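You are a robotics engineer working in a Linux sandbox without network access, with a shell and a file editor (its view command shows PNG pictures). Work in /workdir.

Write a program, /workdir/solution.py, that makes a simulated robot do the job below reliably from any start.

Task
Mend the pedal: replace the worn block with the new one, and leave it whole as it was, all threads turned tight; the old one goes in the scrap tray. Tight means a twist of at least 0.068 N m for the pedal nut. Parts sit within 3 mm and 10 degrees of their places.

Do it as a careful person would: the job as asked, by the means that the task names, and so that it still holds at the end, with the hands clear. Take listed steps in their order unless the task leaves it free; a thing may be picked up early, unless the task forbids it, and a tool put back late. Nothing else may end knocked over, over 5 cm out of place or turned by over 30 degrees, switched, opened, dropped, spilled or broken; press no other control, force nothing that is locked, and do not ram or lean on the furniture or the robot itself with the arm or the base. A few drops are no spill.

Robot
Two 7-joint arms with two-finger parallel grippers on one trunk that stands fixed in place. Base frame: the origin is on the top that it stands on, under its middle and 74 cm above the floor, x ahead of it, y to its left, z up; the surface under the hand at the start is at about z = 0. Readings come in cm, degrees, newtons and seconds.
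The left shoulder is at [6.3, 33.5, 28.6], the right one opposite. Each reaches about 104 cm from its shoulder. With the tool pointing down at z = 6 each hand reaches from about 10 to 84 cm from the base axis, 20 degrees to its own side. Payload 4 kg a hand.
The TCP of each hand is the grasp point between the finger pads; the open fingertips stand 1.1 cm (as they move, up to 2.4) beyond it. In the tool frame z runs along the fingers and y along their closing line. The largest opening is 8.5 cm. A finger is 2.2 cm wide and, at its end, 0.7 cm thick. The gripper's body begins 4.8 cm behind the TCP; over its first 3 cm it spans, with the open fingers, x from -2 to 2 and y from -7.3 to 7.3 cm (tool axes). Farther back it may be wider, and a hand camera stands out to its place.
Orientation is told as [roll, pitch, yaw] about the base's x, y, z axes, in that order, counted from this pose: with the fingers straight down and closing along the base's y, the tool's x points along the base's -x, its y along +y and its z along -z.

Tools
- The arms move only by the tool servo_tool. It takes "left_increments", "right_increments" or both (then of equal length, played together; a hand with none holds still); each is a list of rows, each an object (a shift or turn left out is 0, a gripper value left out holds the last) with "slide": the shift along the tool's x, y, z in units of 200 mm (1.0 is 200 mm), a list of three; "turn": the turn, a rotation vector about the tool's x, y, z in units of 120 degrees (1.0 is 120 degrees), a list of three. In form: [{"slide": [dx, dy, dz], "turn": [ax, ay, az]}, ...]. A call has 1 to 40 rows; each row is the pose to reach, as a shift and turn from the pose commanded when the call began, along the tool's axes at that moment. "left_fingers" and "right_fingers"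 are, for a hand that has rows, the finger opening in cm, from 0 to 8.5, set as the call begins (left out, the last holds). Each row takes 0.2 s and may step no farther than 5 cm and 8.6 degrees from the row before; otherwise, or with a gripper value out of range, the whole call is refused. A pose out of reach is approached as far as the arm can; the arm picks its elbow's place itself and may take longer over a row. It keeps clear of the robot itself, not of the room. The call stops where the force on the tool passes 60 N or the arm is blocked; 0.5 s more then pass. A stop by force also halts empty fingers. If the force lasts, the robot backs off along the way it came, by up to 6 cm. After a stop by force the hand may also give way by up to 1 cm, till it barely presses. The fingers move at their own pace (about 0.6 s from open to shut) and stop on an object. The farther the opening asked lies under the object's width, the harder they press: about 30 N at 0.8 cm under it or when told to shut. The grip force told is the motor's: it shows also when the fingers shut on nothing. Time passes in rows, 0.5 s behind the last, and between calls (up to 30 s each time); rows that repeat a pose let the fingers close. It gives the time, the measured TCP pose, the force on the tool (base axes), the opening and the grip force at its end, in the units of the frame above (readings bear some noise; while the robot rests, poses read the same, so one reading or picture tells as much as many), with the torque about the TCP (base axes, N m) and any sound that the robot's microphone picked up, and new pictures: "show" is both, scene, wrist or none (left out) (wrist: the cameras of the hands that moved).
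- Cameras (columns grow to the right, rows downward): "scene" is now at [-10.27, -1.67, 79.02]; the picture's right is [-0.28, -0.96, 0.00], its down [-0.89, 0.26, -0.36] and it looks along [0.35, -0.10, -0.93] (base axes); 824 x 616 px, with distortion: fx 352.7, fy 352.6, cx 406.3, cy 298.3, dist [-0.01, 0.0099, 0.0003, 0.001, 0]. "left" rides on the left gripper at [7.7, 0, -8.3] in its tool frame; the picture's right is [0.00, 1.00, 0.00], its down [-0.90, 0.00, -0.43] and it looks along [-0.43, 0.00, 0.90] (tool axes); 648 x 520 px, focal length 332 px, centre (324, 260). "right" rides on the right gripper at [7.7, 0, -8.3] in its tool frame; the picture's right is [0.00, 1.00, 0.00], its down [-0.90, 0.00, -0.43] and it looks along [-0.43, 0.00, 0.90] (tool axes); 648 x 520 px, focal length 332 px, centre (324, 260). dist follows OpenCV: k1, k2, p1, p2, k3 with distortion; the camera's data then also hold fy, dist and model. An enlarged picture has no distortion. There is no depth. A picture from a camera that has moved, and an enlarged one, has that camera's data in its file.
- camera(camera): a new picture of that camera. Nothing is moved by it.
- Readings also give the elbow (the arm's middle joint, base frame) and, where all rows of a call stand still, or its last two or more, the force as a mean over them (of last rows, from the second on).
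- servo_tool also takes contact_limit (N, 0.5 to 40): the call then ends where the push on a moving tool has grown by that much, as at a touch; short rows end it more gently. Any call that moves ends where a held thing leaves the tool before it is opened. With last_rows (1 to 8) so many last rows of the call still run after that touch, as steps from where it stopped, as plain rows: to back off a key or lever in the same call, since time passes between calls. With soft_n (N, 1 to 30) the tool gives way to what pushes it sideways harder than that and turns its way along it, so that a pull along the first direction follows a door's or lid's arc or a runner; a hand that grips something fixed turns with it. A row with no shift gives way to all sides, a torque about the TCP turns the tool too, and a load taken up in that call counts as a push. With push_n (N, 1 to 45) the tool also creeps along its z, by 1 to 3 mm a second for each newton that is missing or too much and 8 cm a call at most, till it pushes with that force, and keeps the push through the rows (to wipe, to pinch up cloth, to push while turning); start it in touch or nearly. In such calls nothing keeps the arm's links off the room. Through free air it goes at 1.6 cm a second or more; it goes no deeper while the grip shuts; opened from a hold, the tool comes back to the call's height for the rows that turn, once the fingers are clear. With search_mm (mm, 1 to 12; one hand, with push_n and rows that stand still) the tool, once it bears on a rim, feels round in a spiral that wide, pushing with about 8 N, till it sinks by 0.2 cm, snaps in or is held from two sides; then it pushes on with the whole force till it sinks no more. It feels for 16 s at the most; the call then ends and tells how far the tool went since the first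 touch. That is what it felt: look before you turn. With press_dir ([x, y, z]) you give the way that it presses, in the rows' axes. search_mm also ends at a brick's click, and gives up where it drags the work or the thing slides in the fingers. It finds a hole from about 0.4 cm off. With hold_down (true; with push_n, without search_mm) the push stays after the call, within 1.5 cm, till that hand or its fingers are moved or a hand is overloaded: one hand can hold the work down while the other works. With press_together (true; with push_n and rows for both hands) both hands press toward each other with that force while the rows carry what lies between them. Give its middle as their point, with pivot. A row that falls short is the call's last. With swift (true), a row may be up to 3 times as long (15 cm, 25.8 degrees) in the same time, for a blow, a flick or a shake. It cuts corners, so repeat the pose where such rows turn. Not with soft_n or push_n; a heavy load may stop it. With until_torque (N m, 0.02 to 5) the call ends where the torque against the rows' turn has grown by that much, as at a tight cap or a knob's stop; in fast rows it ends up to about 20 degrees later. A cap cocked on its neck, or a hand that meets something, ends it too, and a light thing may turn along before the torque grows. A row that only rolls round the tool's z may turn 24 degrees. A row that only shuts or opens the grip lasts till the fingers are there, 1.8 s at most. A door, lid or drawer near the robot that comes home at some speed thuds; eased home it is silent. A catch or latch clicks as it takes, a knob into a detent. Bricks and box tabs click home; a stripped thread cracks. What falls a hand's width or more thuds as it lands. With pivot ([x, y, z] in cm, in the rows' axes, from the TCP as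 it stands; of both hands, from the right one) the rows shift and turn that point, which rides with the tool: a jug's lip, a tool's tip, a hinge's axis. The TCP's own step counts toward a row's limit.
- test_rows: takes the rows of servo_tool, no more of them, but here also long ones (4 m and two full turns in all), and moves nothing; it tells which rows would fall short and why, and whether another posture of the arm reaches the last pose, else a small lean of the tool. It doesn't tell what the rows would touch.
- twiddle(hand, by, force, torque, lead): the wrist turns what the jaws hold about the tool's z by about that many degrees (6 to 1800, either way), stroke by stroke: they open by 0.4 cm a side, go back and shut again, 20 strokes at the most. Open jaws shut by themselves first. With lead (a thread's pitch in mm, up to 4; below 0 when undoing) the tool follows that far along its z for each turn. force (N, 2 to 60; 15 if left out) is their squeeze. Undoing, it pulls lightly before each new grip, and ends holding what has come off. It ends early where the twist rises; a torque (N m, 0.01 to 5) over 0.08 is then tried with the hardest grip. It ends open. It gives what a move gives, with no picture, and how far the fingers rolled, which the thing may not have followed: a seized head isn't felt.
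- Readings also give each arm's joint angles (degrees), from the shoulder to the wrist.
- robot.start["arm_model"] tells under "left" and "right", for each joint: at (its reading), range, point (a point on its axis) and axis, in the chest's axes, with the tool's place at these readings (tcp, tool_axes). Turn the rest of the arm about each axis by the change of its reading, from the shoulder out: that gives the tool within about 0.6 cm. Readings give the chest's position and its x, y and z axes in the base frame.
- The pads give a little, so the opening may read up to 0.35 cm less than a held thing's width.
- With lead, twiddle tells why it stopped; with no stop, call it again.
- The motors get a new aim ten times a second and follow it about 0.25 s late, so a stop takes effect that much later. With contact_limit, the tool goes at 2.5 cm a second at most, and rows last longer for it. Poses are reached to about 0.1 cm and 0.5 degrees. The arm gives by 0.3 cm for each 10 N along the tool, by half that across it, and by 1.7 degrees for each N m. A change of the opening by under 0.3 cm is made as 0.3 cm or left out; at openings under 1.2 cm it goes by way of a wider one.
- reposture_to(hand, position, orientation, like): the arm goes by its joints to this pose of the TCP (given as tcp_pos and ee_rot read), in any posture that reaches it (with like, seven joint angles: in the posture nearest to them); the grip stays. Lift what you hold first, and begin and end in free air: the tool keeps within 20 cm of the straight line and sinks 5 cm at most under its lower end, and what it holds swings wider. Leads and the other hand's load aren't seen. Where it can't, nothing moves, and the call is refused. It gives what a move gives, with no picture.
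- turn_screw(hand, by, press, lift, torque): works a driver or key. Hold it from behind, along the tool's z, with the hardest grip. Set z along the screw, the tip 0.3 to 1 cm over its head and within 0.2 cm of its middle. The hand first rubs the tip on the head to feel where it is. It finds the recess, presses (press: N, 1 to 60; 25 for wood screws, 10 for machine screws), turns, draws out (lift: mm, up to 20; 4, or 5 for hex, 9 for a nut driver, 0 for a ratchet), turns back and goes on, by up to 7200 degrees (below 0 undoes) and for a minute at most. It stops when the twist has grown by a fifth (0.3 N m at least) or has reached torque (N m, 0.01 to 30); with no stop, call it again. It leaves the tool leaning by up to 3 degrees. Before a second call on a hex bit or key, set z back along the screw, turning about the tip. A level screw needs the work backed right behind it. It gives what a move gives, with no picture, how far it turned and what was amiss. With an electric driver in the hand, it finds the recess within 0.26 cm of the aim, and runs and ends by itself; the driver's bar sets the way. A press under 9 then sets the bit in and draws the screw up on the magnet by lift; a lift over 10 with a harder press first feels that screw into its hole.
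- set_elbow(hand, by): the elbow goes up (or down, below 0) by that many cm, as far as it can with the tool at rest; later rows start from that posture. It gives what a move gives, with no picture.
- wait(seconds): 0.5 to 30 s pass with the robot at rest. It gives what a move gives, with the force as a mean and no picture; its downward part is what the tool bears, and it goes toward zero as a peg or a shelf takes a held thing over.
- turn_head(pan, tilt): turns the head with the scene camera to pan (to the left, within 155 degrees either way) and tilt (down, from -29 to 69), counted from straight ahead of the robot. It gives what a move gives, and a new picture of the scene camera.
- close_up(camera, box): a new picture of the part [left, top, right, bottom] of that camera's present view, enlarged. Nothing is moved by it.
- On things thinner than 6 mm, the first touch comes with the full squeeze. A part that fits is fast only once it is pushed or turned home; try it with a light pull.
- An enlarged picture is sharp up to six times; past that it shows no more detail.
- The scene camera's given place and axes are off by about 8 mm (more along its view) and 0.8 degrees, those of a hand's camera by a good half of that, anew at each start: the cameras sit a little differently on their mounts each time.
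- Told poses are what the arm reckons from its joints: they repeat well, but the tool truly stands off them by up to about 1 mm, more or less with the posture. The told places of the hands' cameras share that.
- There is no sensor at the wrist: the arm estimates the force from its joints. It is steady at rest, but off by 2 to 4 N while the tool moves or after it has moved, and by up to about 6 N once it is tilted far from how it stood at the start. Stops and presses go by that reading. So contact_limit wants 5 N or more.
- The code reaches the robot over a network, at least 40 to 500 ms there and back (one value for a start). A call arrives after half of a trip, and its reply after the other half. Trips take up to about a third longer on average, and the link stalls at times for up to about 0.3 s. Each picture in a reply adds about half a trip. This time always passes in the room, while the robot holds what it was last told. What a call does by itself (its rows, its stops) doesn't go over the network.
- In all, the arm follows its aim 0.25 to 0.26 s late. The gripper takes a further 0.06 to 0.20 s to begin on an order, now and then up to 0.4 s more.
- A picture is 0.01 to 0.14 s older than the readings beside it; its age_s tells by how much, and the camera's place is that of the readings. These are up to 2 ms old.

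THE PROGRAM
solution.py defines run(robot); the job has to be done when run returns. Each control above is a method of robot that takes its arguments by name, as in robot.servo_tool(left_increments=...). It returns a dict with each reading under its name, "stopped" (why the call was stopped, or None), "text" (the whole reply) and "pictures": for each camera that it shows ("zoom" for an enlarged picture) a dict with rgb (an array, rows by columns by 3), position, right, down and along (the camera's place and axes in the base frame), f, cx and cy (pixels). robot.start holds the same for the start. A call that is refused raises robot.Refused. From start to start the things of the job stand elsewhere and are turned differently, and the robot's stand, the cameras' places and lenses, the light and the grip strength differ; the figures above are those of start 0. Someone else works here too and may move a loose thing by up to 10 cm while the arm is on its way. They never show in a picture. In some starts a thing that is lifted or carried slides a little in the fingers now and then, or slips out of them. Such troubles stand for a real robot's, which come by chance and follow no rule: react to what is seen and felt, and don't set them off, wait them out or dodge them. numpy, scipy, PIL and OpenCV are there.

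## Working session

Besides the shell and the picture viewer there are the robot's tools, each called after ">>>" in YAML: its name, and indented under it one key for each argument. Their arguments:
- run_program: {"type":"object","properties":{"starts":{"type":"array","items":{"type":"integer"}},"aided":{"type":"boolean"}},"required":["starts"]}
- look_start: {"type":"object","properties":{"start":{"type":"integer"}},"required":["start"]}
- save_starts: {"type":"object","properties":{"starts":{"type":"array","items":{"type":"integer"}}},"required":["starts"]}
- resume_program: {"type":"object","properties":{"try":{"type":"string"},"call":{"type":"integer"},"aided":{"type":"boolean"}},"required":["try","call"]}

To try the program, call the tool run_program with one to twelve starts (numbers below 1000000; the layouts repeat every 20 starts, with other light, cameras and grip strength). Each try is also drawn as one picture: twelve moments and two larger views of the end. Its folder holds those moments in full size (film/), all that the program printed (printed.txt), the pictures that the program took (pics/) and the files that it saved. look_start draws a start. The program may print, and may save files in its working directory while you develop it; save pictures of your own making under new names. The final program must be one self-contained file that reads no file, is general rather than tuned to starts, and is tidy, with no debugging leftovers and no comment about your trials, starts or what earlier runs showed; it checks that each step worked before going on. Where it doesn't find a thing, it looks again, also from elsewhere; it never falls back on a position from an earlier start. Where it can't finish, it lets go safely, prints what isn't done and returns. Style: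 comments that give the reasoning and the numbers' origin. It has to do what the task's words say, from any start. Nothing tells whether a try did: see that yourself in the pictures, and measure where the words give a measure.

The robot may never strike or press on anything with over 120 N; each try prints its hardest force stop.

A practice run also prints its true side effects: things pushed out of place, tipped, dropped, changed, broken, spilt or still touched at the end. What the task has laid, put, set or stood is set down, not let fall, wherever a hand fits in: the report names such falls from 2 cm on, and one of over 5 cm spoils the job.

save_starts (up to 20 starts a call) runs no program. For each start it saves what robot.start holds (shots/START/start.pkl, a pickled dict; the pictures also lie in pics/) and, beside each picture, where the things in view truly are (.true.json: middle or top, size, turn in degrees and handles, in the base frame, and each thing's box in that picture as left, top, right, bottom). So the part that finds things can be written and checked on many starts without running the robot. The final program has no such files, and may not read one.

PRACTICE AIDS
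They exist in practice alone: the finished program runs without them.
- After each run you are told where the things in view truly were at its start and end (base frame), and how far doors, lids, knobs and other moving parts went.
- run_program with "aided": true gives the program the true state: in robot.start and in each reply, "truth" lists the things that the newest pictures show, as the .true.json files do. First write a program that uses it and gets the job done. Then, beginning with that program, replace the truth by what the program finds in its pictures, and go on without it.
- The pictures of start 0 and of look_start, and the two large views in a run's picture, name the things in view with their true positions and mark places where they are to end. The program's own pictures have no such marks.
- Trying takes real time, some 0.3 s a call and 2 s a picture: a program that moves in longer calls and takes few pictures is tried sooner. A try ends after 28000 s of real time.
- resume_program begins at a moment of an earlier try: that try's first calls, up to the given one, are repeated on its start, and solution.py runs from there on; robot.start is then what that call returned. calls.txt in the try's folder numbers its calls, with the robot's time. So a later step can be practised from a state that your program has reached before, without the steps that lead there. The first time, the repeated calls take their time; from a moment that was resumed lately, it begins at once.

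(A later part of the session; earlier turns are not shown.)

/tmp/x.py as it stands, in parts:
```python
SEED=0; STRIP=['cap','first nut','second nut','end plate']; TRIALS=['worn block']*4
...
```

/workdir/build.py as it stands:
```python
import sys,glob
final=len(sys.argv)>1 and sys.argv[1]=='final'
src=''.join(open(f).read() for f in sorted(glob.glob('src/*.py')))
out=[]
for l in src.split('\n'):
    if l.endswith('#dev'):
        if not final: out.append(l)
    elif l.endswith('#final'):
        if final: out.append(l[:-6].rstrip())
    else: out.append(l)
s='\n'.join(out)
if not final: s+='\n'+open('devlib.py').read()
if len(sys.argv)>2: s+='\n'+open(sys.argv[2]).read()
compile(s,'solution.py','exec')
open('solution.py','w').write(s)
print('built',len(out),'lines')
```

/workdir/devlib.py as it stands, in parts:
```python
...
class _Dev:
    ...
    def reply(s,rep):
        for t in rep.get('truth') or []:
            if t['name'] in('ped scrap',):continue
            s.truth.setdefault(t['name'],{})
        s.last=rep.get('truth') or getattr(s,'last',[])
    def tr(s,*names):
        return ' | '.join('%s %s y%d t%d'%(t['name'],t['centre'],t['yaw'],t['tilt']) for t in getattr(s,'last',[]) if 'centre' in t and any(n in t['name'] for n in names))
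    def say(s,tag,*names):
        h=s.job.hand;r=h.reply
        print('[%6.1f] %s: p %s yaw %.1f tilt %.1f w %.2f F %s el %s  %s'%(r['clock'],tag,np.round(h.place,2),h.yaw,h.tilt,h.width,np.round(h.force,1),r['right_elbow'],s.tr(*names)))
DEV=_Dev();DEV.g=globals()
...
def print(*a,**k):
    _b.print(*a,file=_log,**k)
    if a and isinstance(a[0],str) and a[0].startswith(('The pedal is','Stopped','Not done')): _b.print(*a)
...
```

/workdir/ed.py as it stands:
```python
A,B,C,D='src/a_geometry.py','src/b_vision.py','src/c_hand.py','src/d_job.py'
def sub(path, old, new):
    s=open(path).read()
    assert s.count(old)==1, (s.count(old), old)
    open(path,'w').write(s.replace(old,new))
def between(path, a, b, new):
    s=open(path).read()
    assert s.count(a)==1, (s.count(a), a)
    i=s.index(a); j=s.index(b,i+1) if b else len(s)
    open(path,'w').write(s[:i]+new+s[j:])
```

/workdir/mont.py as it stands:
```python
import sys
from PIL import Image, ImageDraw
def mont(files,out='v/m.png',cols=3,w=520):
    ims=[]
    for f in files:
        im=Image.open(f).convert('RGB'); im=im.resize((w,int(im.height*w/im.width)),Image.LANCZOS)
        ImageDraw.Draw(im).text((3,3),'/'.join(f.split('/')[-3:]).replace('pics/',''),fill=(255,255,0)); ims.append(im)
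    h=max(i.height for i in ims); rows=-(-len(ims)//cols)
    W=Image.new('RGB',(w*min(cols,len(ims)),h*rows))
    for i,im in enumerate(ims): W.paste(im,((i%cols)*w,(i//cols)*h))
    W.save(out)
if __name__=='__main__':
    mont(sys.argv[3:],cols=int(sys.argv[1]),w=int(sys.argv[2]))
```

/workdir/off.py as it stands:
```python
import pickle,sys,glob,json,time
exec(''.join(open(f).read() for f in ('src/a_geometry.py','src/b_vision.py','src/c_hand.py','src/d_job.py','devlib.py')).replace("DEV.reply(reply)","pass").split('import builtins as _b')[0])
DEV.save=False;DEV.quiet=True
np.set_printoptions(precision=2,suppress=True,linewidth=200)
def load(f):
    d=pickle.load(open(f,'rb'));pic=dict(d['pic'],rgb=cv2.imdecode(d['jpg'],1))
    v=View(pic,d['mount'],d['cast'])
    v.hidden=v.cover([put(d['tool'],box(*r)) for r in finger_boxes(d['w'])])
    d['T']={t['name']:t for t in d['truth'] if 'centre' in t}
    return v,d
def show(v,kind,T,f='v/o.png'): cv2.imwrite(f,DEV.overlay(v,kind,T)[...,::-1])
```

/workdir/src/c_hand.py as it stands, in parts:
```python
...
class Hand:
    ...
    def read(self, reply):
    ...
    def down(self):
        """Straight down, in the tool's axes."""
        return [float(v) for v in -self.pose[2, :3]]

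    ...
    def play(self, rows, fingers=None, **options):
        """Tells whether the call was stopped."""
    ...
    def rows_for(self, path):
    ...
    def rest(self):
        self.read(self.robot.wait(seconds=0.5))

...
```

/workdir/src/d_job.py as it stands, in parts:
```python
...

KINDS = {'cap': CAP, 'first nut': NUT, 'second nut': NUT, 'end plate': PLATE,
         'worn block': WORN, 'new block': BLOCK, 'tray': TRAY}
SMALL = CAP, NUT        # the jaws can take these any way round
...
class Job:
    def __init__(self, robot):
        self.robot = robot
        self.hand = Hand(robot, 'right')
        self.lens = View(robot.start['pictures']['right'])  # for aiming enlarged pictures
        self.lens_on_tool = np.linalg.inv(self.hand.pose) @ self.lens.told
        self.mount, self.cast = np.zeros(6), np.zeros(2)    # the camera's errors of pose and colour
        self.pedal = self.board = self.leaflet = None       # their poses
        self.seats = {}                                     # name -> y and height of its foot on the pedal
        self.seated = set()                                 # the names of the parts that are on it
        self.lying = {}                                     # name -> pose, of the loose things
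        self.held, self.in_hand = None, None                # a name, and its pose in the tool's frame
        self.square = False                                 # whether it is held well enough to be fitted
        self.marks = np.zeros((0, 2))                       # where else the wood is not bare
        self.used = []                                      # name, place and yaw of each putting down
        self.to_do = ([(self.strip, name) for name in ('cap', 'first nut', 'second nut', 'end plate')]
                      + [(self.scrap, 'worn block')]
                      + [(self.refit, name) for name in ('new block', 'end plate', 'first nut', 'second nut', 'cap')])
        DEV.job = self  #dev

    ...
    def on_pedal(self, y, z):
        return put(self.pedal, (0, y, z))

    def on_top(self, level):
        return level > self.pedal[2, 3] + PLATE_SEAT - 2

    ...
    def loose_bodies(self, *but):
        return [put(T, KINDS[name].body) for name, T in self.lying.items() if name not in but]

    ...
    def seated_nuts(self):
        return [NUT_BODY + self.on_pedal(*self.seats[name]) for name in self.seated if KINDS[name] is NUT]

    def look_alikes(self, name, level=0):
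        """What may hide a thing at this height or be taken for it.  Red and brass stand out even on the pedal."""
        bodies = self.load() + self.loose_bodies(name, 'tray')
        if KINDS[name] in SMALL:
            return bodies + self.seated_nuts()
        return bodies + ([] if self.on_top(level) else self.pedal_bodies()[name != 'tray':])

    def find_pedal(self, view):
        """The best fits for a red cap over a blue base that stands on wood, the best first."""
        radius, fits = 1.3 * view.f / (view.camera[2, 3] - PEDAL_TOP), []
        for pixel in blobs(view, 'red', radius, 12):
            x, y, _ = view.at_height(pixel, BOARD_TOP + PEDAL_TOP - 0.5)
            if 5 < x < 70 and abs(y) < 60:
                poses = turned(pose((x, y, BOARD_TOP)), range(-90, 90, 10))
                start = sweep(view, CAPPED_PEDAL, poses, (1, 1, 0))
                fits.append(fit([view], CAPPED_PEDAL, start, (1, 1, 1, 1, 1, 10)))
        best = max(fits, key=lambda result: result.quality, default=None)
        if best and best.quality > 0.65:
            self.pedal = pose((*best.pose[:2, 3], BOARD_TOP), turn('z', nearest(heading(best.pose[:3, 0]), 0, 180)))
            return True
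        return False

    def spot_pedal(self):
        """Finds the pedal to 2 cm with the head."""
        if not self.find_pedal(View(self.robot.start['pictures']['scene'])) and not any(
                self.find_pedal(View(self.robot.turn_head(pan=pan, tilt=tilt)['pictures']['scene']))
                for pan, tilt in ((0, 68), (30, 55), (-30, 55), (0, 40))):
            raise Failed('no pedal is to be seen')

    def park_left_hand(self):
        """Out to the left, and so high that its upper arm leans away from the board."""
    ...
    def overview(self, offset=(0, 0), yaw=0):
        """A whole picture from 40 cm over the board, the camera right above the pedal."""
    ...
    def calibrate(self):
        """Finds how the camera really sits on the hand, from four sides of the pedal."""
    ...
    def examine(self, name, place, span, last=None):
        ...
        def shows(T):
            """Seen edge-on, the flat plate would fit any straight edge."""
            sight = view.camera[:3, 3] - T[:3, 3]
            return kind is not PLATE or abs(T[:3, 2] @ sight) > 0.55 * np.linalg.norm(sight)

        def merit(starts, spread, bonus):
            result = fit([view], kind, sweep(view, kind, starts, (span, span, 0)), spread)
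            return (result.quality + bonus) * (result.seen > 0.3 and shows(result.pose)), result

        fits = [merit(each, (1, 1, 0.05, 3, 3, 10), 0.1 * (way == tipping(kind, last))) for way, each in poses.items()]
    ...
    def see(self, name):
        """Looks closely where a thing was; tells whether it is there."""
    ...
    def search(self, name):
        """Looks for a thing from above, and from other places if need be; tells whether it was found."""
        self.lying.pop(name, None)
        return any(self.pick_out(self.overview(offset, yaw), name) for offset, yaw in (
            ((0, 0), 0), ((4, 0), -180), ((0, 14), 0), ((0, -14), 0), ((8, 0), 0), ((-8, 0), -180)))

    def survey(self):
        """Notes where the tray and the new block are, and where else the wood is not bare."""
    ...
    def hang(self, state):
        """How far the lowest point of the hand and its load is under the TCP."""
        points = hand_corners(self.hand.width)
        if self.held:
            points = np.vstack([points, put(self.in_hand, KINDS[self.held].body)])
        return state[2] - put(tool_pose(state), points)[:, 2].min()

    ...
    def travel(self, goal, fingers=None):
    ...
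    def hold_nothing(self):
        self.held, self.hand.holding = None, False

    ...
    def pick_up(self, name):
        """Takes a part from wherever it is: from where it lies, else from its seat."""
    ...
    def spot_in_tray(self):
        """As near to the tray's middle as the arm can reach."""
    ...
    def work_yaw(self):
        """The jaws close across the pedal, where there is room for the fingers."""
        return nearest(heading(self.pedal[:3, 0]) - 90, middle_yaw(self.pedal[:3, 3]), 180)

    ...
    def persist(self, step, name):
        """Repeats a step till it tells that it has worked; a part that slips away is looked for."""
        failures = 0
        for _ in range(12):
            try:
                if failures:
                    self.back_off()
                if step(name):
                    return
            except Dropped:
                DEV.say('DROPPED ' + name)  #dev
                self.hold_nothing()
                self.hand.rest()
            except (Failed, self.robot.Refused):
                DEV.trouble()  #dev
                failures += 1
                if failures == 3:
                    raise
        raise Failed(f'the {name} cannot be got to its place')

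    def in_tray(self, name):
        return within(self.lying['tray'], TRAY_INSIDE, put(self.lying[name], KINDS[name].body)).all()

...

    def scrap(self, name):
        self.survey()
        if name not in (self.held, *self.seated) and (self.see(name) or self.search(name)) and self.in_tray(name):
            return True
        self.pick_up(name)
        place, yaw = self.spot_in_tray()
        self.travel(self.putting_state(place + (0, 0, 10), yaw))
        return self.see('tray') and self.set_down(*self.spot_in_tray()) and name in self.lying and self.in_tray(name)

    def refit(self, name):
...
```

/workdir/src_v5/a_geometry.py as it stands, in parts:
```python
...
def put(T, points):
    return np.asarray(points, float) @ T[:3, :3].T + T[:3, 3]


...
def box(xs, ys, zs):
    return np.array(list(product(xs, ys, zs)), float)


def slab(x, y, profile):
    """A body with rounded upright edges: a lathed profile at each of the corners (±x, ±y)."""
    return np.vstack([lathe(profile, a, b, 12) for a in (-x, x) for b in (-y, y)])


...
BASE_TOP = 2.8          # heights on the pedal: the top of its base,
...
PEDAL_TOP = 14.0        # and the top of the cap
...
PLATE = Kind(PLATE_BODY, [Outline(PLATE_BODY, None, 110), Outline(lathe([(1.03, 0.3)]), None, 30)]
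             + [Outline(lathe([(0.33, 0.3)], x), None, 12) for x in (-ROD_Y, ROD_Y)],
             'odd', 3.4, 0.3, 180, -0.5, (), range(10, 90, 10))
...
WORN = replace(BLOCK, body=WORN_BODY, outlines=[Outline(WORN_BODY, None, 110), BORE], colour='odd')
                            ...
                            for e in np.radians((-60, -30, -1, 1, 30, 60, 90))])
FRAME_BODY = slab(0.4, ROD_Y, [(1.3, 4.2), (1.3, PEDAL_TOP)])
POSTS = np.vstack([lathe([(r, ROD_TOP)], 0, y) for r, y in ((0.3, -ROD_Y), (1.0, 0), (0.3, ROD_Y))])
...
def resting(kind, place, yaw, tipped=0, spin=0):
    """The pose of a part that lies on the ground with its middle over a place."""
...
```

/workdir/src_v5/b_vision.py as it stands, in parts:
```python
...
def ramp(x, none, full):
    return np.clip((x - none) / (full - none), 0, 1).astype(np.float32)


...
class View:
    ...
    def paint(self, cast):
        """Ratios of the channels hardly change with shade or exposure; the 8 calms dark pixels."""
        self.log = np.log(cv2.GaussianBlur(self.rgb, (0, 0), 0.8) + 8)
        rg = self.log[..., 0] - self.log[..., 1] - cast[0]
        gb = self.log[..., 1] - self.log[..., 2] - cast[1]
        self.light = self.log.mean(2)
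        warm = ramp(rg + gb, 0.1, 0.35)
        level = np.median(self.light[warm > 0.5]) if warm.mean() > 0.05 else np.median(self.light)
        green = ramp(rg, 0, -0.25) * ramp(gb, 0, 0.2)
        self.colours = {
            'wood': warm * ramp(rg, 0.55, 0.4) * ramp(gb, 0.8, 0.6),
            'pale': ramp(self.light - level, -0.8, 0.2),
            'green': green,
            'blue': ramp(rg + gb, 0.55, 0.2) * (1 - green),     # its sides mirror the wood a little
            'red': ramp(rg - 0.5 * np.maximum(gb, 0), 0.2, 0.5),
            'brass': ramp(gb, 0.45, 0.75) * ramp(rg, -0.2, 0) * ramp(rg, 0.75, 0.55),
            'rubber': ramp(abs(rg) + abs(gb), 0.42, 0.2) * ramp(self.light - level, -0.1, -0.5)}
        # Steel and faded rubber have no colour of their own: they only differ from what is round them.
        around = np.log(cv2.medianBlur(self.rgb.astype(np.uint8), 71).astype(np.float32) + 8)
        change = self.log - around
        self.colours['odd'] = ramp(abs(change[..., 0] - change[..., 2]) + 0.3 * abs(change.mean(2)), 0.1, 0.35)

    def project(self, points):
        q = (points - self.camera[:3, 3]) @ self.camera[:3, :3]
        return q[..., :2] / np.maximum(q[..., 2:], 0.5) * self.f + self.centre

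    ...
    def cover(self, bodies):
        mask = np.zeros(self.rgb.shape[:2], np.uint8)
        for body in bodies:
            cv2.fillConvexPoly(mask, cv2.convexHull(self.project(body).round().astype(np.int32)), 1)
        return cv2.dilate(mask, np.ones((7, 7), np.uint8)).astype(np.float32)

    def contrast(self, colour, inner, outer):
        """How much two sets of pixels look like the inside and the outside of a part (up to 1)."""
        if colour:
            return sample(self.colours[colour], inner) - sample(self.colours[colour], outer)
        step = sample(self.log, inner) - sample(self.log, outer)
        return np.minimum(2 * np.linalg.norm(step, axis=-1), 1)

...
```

```bash
cd /workdir && python3 - <<'EOF'
from ed import *
sub(B,"""            'rubber': ramp(abs(rg) + abs(gb), 0.42, 0.2) * ramp(self.light - level, -0.1, -0.5)}
        # Steel and faded rubber have no colour of their own: they only differ from what is round them.
""","""            'rubber': ramp(abs(rg) + abs(gb), 0.42, 0.2) * ramp(self.light - level, -0.1, -0.5),
            'grey': ramp(abs(rg) + abs(gb), 0.56, 0.44) * ramp(rg + gb, -0.2, -0.05)}
        # Steel and faded rubber are grey, but so is the table: they also differ from what is round them.
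""")
sub(B,"""        self.colours['odd'] = ramp(abs(change[..., 0] - change[..., 2]) + 0.3 * abs(change.mean(2)), 0.1, 0.35)
""","""        change = abs(change[..., 0] - change[..., 2]) + 0.3 * abs(change.mean(2))
        self.colours['odd'] = self.colours['grey'] * ramp(change, 0.1, 0.35)
""")
sub(B,"""    def contrast(self, colour, inner, outer):""","""    def share(self, colour, body):
        \"\"\"How much of what is seen of a body has this colour.\"\"\"
        seen = self.cover([body]) * (1 - self.hidden)
        return (seen * self.colours[colour]).sum() / (seen.sum() + 1)

    def contrast(self, colour, inner, outer):""")
sub(A,"FRAME_BODY = slab(","""BASE_SIDES = ([box([x], (-5, 5), (0, BASE_TOP)) for x in (-4, 4)]
              + [box((-4, 4), [y], (0, BASE_TOP)) for y in (-5, 5)])
FRAME_BODY = slab(""")
between(D,"    def look_alikes(self, name, level=0):","    def find_pedal(self, view):",'''    def look_alikes(self, name, level=0):
        """What may hide a thing at this height or be taken for it."""
        bodies = self.load() + self.loose_bodies(name, 'tray')
        if KINDS[name] in SMALL:                # red and brass stand out even on the pedal
            return bodies + self.seated_nuts()
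        if self.on_top(level):
            return bodies
        # A part may lie on the base, whose sides are as dark and as long as a block.
        return bodies + [put(self.pedal, body) for body in (FRAME_BODY, *BASE_SIDES)]

''')
sub(D,"""            return (result.quality + bonus) * (result.seen > 0.3 and shows(result.pose)), result
""","""            real = (result.seen > 0.3 and shows(result.pose)
                    and (kind.colour != 'odd' or view.share('grey', put(result.pose, kind.body)) > 0.4))
            if kind.colour == 'odd': print('         grey %.2f' % view.share('grey', put(result.pose, kind.body)))  #dev
            return (result.quality + bonus) * real, result
""")
sub(D,"""        self.used = []   ""","""        self.fallen = set()                                 # the names of the parts that have slipped out
        self.used = []   """)
sub(D,"""                DEV.say('DROPPED ' + name)  #dev
""","""                DEV.say('DROPPED ' + name)  #dev
                self.fallen.add(self.held)
""")
between(D,"    def scrap(self, name):","        place, yaw = self.spot_in_tray()",'''    def scrap(self, name):
        self.survey()
        # If it has fallen, even into the tray, there is one attempt to take it up and set it down.
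        if name in self.fallen:
            self.fallen.remove(name)
        elif name not in (self.held, *self.seated) and (self.see(name) or self.search(name)) and self.in_tray(name):
            return True
        self.pick_up(name)
''')
EOF
cat > /tmp/t.py <<'EOF'
exec(open('off.py').read())
import random
random.seed(1)
out={'worn block':[],'end plate':[]}
for run in sorted(glob.glob('runs/04[34]_start*')+glob.glob('runs/032_start*')):
    for f in sorted(glob.glob(run+'/k*.pkl'))[12:]:
        d=pickle.load(open(f,'rb'))
        if d['pic']['f']<500 or d['held']: continue
        T={t['name']:t for t in d['truth'] if 'centre' in t}; v=None
        for name,kind in (('worn block',WORN),('end plate',PLATE)):
            t=T.get(name)
            if t and t['centre'][2]<6 and t['tilt'] in(0,90,180) and (name=='end plate' or t['tilt']==0):
                P=resting(kind,(*t['centre'][:2],t['foot_top_z'][0]),t['yaw'],t['tilt']%180)
                if v is None:
                    if random.random()>0.5: break
                    v,d=load(f)
                px=v.project(put(P,kind.body))
                if px.min()>0 and (px<(648,520)).all(): out[name].append((round(float(v.share('grey',put(P,kind.body))),2),f[5:]))
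for k,a in out.items(): print(k,len(a),sorted(a)[:6],np.median([x[0] for x in a]))
EOF
python3 /tmp/t.py
```

```text
worn block 5 [(0.9, '032_start9/k038_f056.pkl'), (0.9, '032_start9/k074_f110.pkl'), (0.93, '032_start0/k038_f056.pkl'), (0.94, '032_start3/k038_f057.pkl'), (0.94, '032_start4/k068_f099.pkl')] 0.93
end plate 49 [(0.39, '043_start7/k068_f109.pkl'), (0.71, '043_start2/k070_f091.pkl'), (0.72, '043_start2/k042_f058.pkl'), (0.72, '044_start13/k040_f059.pkl'), (0.73, '044_start16/k031_f050.pkl'), (0.75, '044_start13/k039_f058.pkl')] 0.82
```

```bash
cd /workdir && python3 mont.py 2 500 runs/043_start7/f109_PLATE.jpg runs/043_start2/f091_PLATE.jpg; cat > drop_worn.py <<'EOF'
def run(robot):
    job = Job(robot); hand = job.hand; name = 'worn block'
    job.spot_pedal(); job.park_left_hand(); job.calibrate()
    rng = np.random.default_rng(int(abs(robot.start['right_tcp_pos'][0]) * 100) + SEED)
    try:
        for each in ('cap', 'first nut', 'second nut', 'end plate'): job.persist(job.strip, each)
        for trial in range(COUNT):
            job.survey(); job.persist(lambda name: job.pick_up(name) or True, name)
            place, yaw = job.spot_in_tray()
            seat = job.on_pedal(job.seats[name][0], PEDAL_TOP + 0.8)
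            share = rng.choice([0, 0.15, 0.4, 0.7, 1.0, 1.0])
            state = np.array([*(seat[:2] + share * (place - seat)[:2] + rng.normal(0, 0.3, 2)), seat[2], job.work_yaw() + share * (yaw - job.work_yaw()), 0])
            state[2] += job.hang(state) + 1.2 * (share > 0) - (rng.uniform(0, 6) if share == 1 else 0)
            try:
                job.travel(state)
                way = (place - seat) * (1, 1, 0); way *= rng.choice([0, 3, 3]) / np.linalg.norm(way) * (share < 1)
                job.hold_nothing()
                hand.play(hand.rows_for([state + (*(way * k), 0, 0) for k in (0.5, 1, 2, 2)]), KINDS[name].width + 0.5)
            except Dropped: job.hold_nothing()
            job.fallen.add(name); hand.rest(); hand.rest()
            DEV.got(robot.camera(camera='scene'))
            print('INJECT %d share %.2f ->' % (trial, share), DEV.tr('worn'), '| pedal', job.pedal[:2, 3].round(1))
            job.persist(job.scrap, name)
            print('INJECT scrapped', DEV.tr('worn', 'new', 'tray'), round(hand.reply['clock']))
        job.overview()
        print('The pedal is fine')
    except (Failed, robot.Refused) as failure:
        DEV.trouble(); print('Stopped', failure); DEV.fail()
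EOF
(echo "SEED=0; COUNT=4"; cat drop_worn.py) > /tmp/x.py && python3 build.py dev /tmp/x.py
```

```text
built 1731 lines
```

View /workdir/v/m.png

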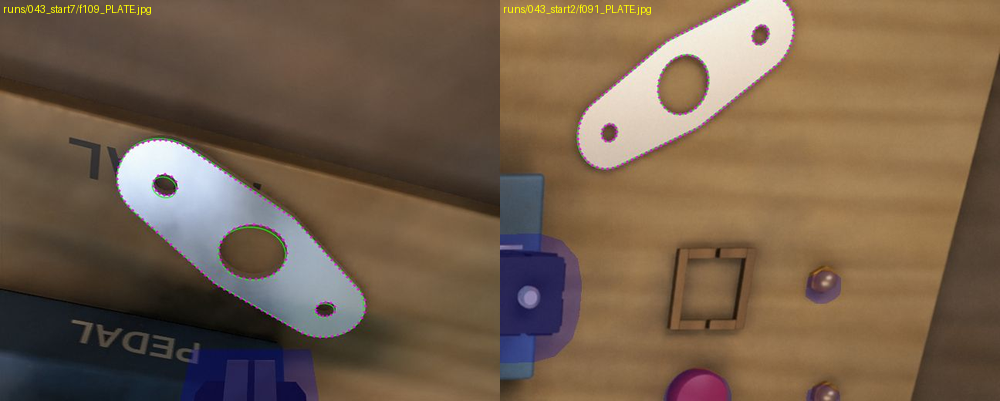

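```bash
cd /workdir && wc -l src/*.py && cat src/a_geometry.py src/b_vision.py
```

```text
  180 src/a_geometry.py
  212 src/b_vision.py
  219 src/c_hand.py
 1121 src/d_job.py
 1732 total
"""Mend the pedal with the right hand: cap, nuts and end plate off, blocks swapped, all back on.

Every place comes from the cameras: the outline of a part's known shape is fitted to the edges
in a picture.  Heights are then settled by touch.  Lengths are in cm and angles in degrees.
"""
from collections import namedtuple
from contextlib import suppress
from dataclasses import dataclass, replace
from functools import cache
from itertools import product
from operator import attrgetter, itemgetter

import cv2
import numpy as np
from scipy.spatial import ConvexHull, cKDTree
from scipy.spatial.transform import Rotation


class Failed(Exception):
    """A step did not work."""


class Dropped(Failed):
    """The held part has left the fingers."""


# ------------------------------------------------------------------------------- poses and shapes

def turn(axis, degrees):
    return Rotation.from_euler(axis, degrees, degrees=True).as_matrix()


def pose(place=(0, 0, 0), axes=np.eye(3)):
    T = np.eye(4)
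    T[:3, :3], T[:3, 3] = axes, place
    return T


def put(T, points):
    return np.asarray(points, float) @ T[:3, :3].T + T[:3, 3]


def nudged(T, change, axes=np.eye(3)):
    """T shifted by change[:3] and turned about its own origin by change[3:], along these axes."""
    spin = Rotation.from_rotvec(axes @ change[3:], degrees=True).as_matrix()
    return pose(T[:3, 3] + axes @ change[:3], spin @ T[:3, :3])


def heading(vector):
    return np.degrees(np.arctan2(vector[1], vector[0]))


def nearest(angle, to, period):
    """The angle that equals this one up to whole periods and lies nearest to another."""
    return angle + period * np.round((to - angle) / period)


def lathe(profile, x=0.0, y=0.0, sides=36):
    """Points of an upright round body, from its (radius, height) pairs."""
    angles = np.arange(sides) * 2 * np.pi / sides
    return np.array([(x + r * np.cos(a), y + r * np.sin(a), z) for r, z in profile for a in angles])


def box(xs, ys, zs):
    return np.array(list(product(xs, ys, zs)), float)


def slab(x, y, profile):
    """A body with rounded upright edges: a lathed profile at each of the corners (±x, ±y)."""
    return np.vstack([lathe(profile, a, b, 12) for a in (-x, x) for b in (-y, y)])


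# The parts' measures, taken from close pictures of them.  Each has its origin in the middle of
# its foot; the pedal and its end plate are long in y.
ROD_Y = 3.3             # the rods stand this far from the axle
BASE_TOP = 2.8          # heights on the pedal: the top of its base,
BLOCK_SEAT = 4.7        # the blocks' feet,
PLATE_SEAT = 12.3       # the underside of the end plate,
PLATE_TOP = 12.6        # its top, which bears the nuts and the cap,
ROD_TOP = 13.3          # the ends of the rods and of the axle,
PEDAL_TOP = 14.0        # and the top of the cap
BOARD_TOP = 0.9         # over the table
TRAY_FLOOR = 0.4
PITCH = 0.1             # M6

# An outline is the rim of a convex set of points as the camera sees it.  Inside it the picture
# has the named colour (None: any colour that differs from the outside); the bodies in "behind"
# belong to the same thing and may hide it.  One that is "underneath" shows only from below.
Outline = namedtuple('Outline', 'points colour samples behind underneath', defaults=((), False))


@dataclass(eq=False)
class Kind:
    body: np.ndarray
    outlines: list
    colour: str         # what gives it away in a whole picture
    width: float        # across the jaws
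    height: float
    period: int         # the turn after which it looks the same
    grip: float = 0     # how far over its foot the fingertips hold it
    falls: tuple = ()   # the angles at which it comes to rest when it is tipped over
    leans: range = ()   # and those at which something else may prop it up
    slack: float = 0.03     # how far its true outline may lie off this one


CAP_BODY = lathe([(1.3, 0), (1.3, 1.0), (1.16, 1.23), (0.6, 1.36), (0.1, 1.4)])
CAP = Kind(CAP_BODY, [Outline(CAP_BODY, 'red', 60), Outline(lathe([(1.02, 0)]), None, 30, underneath=True)],
           'red', 2.6, 1.4, 5, 0.15, (90, 180), range(15, 180, 15))

NUT_BODY = np.vstack([lathe([(0.577, 0), (0.577, 0.5)], sides=6),
                      lathe([(0.46 * np.cos(e), 0.67 + 0.46 * np.sin(e))
                             for e in np.radians(range(0, 91, 15))], sides=24)])
NUT = Kind(NUT_BODY, [Outline(NUT_BODY, 'brass', 48)], 'brass', 1.0, 1.13, 60, 0, (90,), range(20, 180, 20))

# The plate is gripped across its middle, so here it lies with its length along the tool's x.
# It is so thin that the fingertips reach past it where they can.
PLATE_BODY = np.vstack([lathe([(1.3, 0), (1.3, 0.3)], x) for x in (-ROD_Y, ROD_Y)]
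                       + [box([0], (-1.7, 1.7), (0, 0.3))])
PLATE = Kind(PLATE_BODY, [Outline(PLATE_BODY, None, 110), Outline(lathe([(1.03, 0.3)]), None, 30)]
             + [Outline(lathe([(0.33, 0.3)], x), None, 12) for x in (-ROD_Y, ROD_Y)],
             'odd', 3.4, 0.3, 180, -0.5, (), range(10, 90, 10))

BORE = Outline(lathe([(0.33, 7.6)]), None, 14)
BLOCK_BODY = np.vstack([slab(1.025, 1.025, [(0.1, 0), (0.1, 7.6)]),                 # the core and its tread
                        box((-1.2, 1.2), (-0.85, 0.85), (0.25, 7.35)), box((-0.85, 0.85), (-1.2, 1.2), (0.25, 7.35))])
BLOCK = Kind(BLOCK_BODY, [Outline(BLOCK_BODY, 'rubber', 110), BORE], 'rubber', 2.3, 7.6, 90, 5.6, (90,),
             range(10, 90, 10), 0.05)
WORN_BODY = slab(1, 1, [(0.1, 0), (0.1, 7.6)])
WORN = replace(BLOCK, body=WORN_BODY, outlines=[Outline(WORN_BODY, None, 110), BORE], colour='odd')

TRAY_BODY = slab(4.82, 4.38, [(0.9, 0), (1.1, 2.8)])
TRAY = Kind(TRAY_BODY, [Outline(TRAY_BODY, 'green', 100)], 'green', 11.0, 2.8, 180, slack=0.1)
TRAY_INSIDE = 5.5, 5.0

BOARD_HALF = 10, 23.5
BOARD_BODY = box((-10, 10), (-23.5, 23.5), (-BOARD_TOP, 0))
BOARD = Kind(BOARD_BODY, [Outline(BOARD_BODY, None, 200)], 'wood', 20, BOARD_TOP, 180)

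# The leaflet is an A3 sheet that leans back by 20 degrees.  Only its foot is in the pictures.
LEAFLET_FACE = put(pose(axes=turn('y', 20)), box([0], np.linspace(-21, 21, 29), np.arange(0, 29)))
LEAFLET = Kind(LEAFLET_FACE, [Outline(LEAFLET_FACE[LEAFLET_FACE[:, 2] < 8], 'pale', 200)], 'pale', 42, 26.5, 360)

BASE_BODY = slab(3.8, 4.8, [(0.2 * np.cos(e), 1.4 + np.sign(e) * 1.2 + 0.2 * np.sin(e))
                            for e in np.radians((-60, -30, -1, 1, 30, 60, 90))])
BASE_SIDES = ([box([x], (-5, 5), (0, BASE_TOP)) for x in (-4, 4)]
              + [box((-4, 4), [y], (0, BASE_TOP)) for y in (-5, 5)])
FRAME_BODY = slab(0.4, ROD_Y, [(1.3, 4.2), (1.3, PEDAL_TOP)])
POSTS = np.vstack([lathe([(r, ROD_TOP)], 0, y) for r, y in ((0.3, -ROD_Y), (1.0, 0), (0.3, ROD_Y))])
PEDAL = Kind(np.vstack([BASE_BODY, FRAME_BODY]), [Outline(BASE_BODY, 'blue', 140, [FRAME_BODY])],
             'blue', 8.0, PEDAL_TOP, 180)

# While the pedal is whole, the cap and the plate give marks 10 cm nearer to the camera than the
# base.  Marks at two depths tell a camera that is shifted from one that is turned.
SEATED_CAP = Outline(CAP_BODY + (0, 0, PLATE_TOP), 'red', 60)
SEATED_PLATE = Outline(put(pose((0, 0, PLATE_SEAT), turn('z', 90)), PLATE_BODY), None, 100,
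                       [SEATED_CAP.points] + [NUT_BODY + (0, y, PLATE_TOP) for y in (-ROD_Y, ROD_Y)])
CAPPED_PEDAL = replace(PEDAL, outlines=PEDAL.outlines + [SEATED_CAP], colour='red')


def resting(kind, place, yaw, tipped=0, spin=0):
    """The pose of a part that lies on the ground with its middle over a place."""
    if kind is NUT and tipped:
        spin = 30                               # it lies on a flat, not on a corner
    axes = turn('z', yaw) @ turn('y', -tipped) @ turn('z', spin)
    middle = axes[:, 2] * kind.height / 2
    return pose(np.array(place) - (middle[0], middle[1], (kind.body @ axes[2]).min()), axes)


def ground_under(kind, T):
    """The place on the ground under a part's middle."""
    return np.append(put(T, (0, 0, kind.height / 2))[:2], put(T, kind.body)[:, 2].min())


def within(T, half, points):
    """Whether points lie over a rectangle with these half sides round T."""
    return np.all(abs(put(np.linalg.inv(T), points)[..., :2]) < half, axis=-1)


def on_end(T):
    return abs(T[2, 2]) > 0.85

# ----------------------------------------------------------------------------------------- vision

def ramp(x, none, full):
    return np.clip((x - none) / (full - none), 0, 1).astype(np.float32)


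def sample(image, pixels, outside=None):
    pixels = pixels.astype(np.float32)
    border = cv2.BORDER_REPLICATE if outside is None else cv2.BORDER_CONSTANT
    return cv2.remap(image, pixels[..., 0], pixels[..., 1], cv2.INTER_LINEAR,
                     borderMode=border, borderValue=outside or 0)


class View:
    """A picture with its camera, its colour classes and the pixels that are hidden in it."""

    WOOD = np.array([0.24, 0.35])       # log(R/G) and log(G/B) of the board in neutral light

    def __init__(self, picture, mount=np.zeros(6), cast=np.zeros(2)):
        self.rgb = picture['rgb'].astype(np.float32)
        self.told = pose(picture['position'],
                         np.column_stack([picture[axis] for axis in ('right', 'down', 'along')]))
        self.f, self.centre = picture['f'], np.array([picture['cx'], picture['cy']]) - 0.5
        self.remount(mount)
        self.hidden = np.zeros(self.rgb.shape[:2], np.float32)
        self.paint(cast)

    def remount(self, mount):
        self.camera = nudged(self.told, mount, self.told[:3, :3])

    def paint(self, cast):
        """Ratios of the channels hardly change with shade or exposure; the 8 calms dark pixels."""
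        self.log = np.log(cv2.GaussianBlur(self.rgb, (0, 0), 0.8) + 8)
        rg = self.log[..., 0] - self.log[..., 1] - cast[0]
        gb = self.log[..., 1] - self.log[..., 2] - cast[1]
        self.light = self.log.mean(2)
        warm = ramp(rg + gb, 0.1, 0.35)
        level = np.median(self.light[warm > 0.5]) if warm.mean() > 0.05 else np.median(self.light)
        green = ramp(rg, 0, -0.25) * ramp(gb, 0, 0.2)
        self.colours = {
            'wood': warm * ramp(rg, 0.55, 0.4) * ramp(gb, 0.8, 0.6),
            'pale': ramp(self.light - level, -0.8, 0.2),
            'green': green,
            'blue': ramp(rg + gb, 0.55, 0.2) * (1 - green),     # its sides mirror the wood a little
            'red': ramp(rg - 0.5 * np.maximum(gb, 0), 0.2, 0.5),
            'brass': ramp(gb, 0.45, 0.75) * ramp(rg, -0.2, 0) * ramp(rg, 0.75, 0.55),
            'rubber': ramp(abs(rg) + abs(gb), 0.42, 0.2) * ramp(self.light - level, -0.1, -0.5),
            'grey': ramp(abs(rg) + abs(gb), 0.56, 0.44) * ramp(rg + gb, -0.2, -0.05)}
        # Steel and faded rubber are grey, but so is the table: they also differ from what is round them.
        around = np.log(cv2.medianBlur(self.rgb.astype(np.uint8), 71).astype(np.float32) + 8)
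        change = self.log - around
        change = abs(change[..., 0] - change[..., 2]) + 0.3 * abs(change.mean(2))
        self.colours['odd'] = self.colours['grey'] * ramp(change, 0.1, 0.35)

    def project(self, points):
        q = (points - self.camera[:3, 3]) @ self.camera[:3, :3]
        return q[..., :2] / np.maximum(q[..., 2:], 0.5) * self.f + self.centre

    def at_height(self, pixel, z):
        ray = self.camera[:3, :3] @ np.append((pixel - self.centre) / self.f, 1)
        return self.camera[:3, 3] + ray * (z - self.camera[2, 3]) / ray[2]

    def pixels_per_cm(self, point):
        return self.f / ((point - self.camera[:3, 3]) @ self.camera[:3, 2])

    def cover(self, bodies):
        mask = np.zeros(self.rgb.shape[:2], np.uint8)
        for body in bodies:
            cv2.fillConvexPoly(mask, cv2.convexHull(self.project(body).round().astype(np.int32)), 1)
        return cv2.dilate(mask, np.ones((7, 7), np.uint8)).astype(np.float32)

    def share(self, colour, body):
        """How much of what is seen of a body has this colour."""
        seen = self.cover([body]) * (1 - self.hidden)
        return (seen * self.colours[colour]).sum() / (seen.sum() + 1)

    def contrast(self, colour, inner, outer):
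        """How much two sets of pixels look like the inside and the outside of a part (up to 1)."""
        if colour:
            return sample(self.colours[colour], inner) - sample(self.colours[colour], outer)
        step = sample(self.log, inner) - sample(self.log, outer)
        return np.minimum(2 * np.linalg.norm(step, axis=-1), 1)

    def rim(self, outline, T):
        """Evenly spread points of an outline, in the part's frame, with their outward normals."""
        pixels = self.project(put(T, outline.points))
        a = cv2.convexHull(pixels.astype(np.float32), returnPoints=False).ravel()
        b = np.roll(a, -1)
        sides = pixels[b] - pixels[a]
        lengths = np.linalg.norm(sides, axis=1) + 1e-9
        ends = np.cumsum(lengths)
        along = (np.arange(outline.samples) + 0.5) * ends[-1] / outline.samples
        k = np.searchsorted(ends, along)
        share = ((ends[k] - along) / lengths[k])[:, None]
        points = outline.points[a[k]] * share + outline.points[b[k]] * (1 - share)
        normals = sides[k, ::-1] * (1, -1) / lengths[k, None]
        keep = np.full(len(k), not outline.underneath or put(np.linalg.inv(T), self.camera[:3, 3])[2] < -4)
        if outline.behind:
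            mask = self.cover([put(T, body) for body in outline.behind])
            keep = sample(mask, self.project(put(T, points))[None])[0] < 0.5
        return points[keep], normals[keep]

    def edges(self, kind, T, reach):
        """For each visible rim point: the nearby edge in the picture, and whether there is one."""
        found = []
        for outline in kind.outlines:
            points, normals = self.rim(outline, T)
            if not len(points):
                continue
            pixels = self.project(put(T, points))
            steps = np.arange(-reach, reach + 0.5)
            line = pixels[:, None] + steps[:, None] * normals[:, None]
            strength = np.mean([self.contrast(outline.colour, line - d * normals[:, None],
                                              line + d * normals[:, None]) for d in (1, 2, 3, 4)], 0)
            best = np.argmax(strength - 0.15 * abs(steps) / reach, 1)
            # The colour class picks the edge; the steepest change of the raw picture places it.
            fine = steps[best, None] + np.arange(-3, 3.1, 0.5)
            line = pixels[:, None] + fine[..., None] * normals[:, None]
            tangent = normals[:, None, ::-1] * (1, -1)
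            profile = sum(sample(self.rgb, line + d * tangent) for d in (-1.5, -0.5, 0.5, 1.5))
            slope = ((profile[:, 2:] - profile[:, :-2]) ** 2).sum(2)
            weight = np.maximum(slope - 0.4 * slope.max(1, keepdims=True), 0) + 1e-6
            offset = (weight * fine[:, 1:-1]).sum(1) / weight.sum(1)
            seen = sample(self.hidden, pixels[None], outside=1)[0] < 0.5
            strong = strength[np.arange(len(best)), best] > 0.25
            found.append(np.column_stack([points, normals, (pixels * normals).sum(1) + offset,
                                          strong])[seen])
        return np.vstack(found) if found else np.zeros((0, 7))

    def misses(self, edges, T):
        """Distances in pixels from the rim points to their edges."""
        return (self.project(put(T, edges[:, :3])) * edges[:, 3:5]).sum(1) - edges[:, 5]


def sweep(view, kind, poses, span, axes=np.eye(3)):
    """The pose, among these and their shifts within ±span, whose outline shows most contrast."""
    span, scale = np.array(span, float), view.pixels_per_cm(poses[0][:3, 3])
    step = max(span.max() / 10, 2.5 / scale)
    while True:
        shifts = box(*[np.arange(-(s // step), s // step + 1) * step for s in span]) @ axes.T
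        gap = max(2.0, 0.8 * step * scale)
        results = []
        for T in poses:
            total, count = np.zeros(len(shifts)), np.zeros(len(shifts))
            for outline in kind.outlines:
                points, normals = view.rim(outline, T)
                if len(points):
                    pixels = view.project(put(T, points) + shifts[:, None])
                    seen = 1 - sample(view.hidden, pixels, outside=1)
                    contrast = view.contrast(outline.colour, pixels - gap * normals, pixels + gap * normals)
                    total += (contrast * seen).sum(1)
                    count += seen.sum(1)
            scores = total / (count + 30)       # a few lucky points must not beat a whole rim
            results.append((scores.max(), pose(shifts[scores.argmax()]) @ T))
        results.sort(key=lambda result: -result[0])
        if step * scale < 4:
            return results[0][1]
        poses = [T for _, T in results[:4]]
        span, step = np.minimum(span, 1.5 * step), step / 3


def solve(misses, count, tolerance):
    """Robust least squares; the unknowns are in units of their prior spread."""
    x = np.zeros(count)
    for _ in range(5):
        r = misses(x)
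        J = np.column_stack([(misses(x + e) - r) / 1e-3 for e in 1e-3 * np.eye(count)])
        # Neighbouring edge points err alike, so each counts as good to 2 pixels only.
        w = 1 / (1 + (r / tolerance) ** 2) / 2 ** 2
        x -= np.linalg.solve(J.T @ (w[:, None] * J) + np.eye(count), J.T @ (w * r) + x)
    return x


# quality: the share of the visible rim that lies on edges; seen: the visible share of the rim.
Fit = namedtuple('Fit', 'pose quality seen')


def fit(views, kind, start, spread, axes=np.eye(3), prior=None):
    """Moves a part till its outlines lie on the edges; spread limits its six ways to move."""
    spread, T = np.array(spread, float), start
    prior = start if prior is None else prior
    for reach in (8, 4, 3):
        edges = [view.edges(kind, T, reach) for view in views]
        strong = [e[e[:, 6] > 0] for e in edges]
        base = T if reach == 8 else prior

        def misses(x):
            moved = nudged(base, x * spread, axes)
            return np.concatenate([view.misses(e, moved) for view, e in zip(views, strong)])

        T = nudged(base, solve(misses, 6, reach / 3) * spread, axes)
    hits = sum(((abs(view.misses(e, T)) < max(1.2, kind.slack * view.pixels_per_cm(T[:3, 3])))).sum()
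               for view, e in zip(views, strong))
    visible = sum(len(e) for e in edges)
    result = Fit(T, hits / max(visible, 20), visible / len(views) / sum(o.samples for o in kind.outlines))
    DEV.fit(views, kind, result)  #dev
    return result


def blobs(view, colour, radius, most):
    """The pixels where a colour gathers over about that radius, the strongest first."""
    heat = cv2.GaussianBlur(view.colours[colour] * (1 - view.hidden), (0, 0), 0.6 * radius)
    size = 2 * int(2 * radius) + 1
    rows, columns = np.nonzero((heat >= cv2.dilate(heat, np.ones((size, size)))) & (heat > 0.25))
    found = []
    for k in np.argsort(-heat[rows, columns]):
        pixel = np.array([columns[k], rows[k]], float)
        if len(found) < most and all(np.linalg.norm(pixel - other) > 2 * radius for other in found):
            found.append(pixel)
    return found
```

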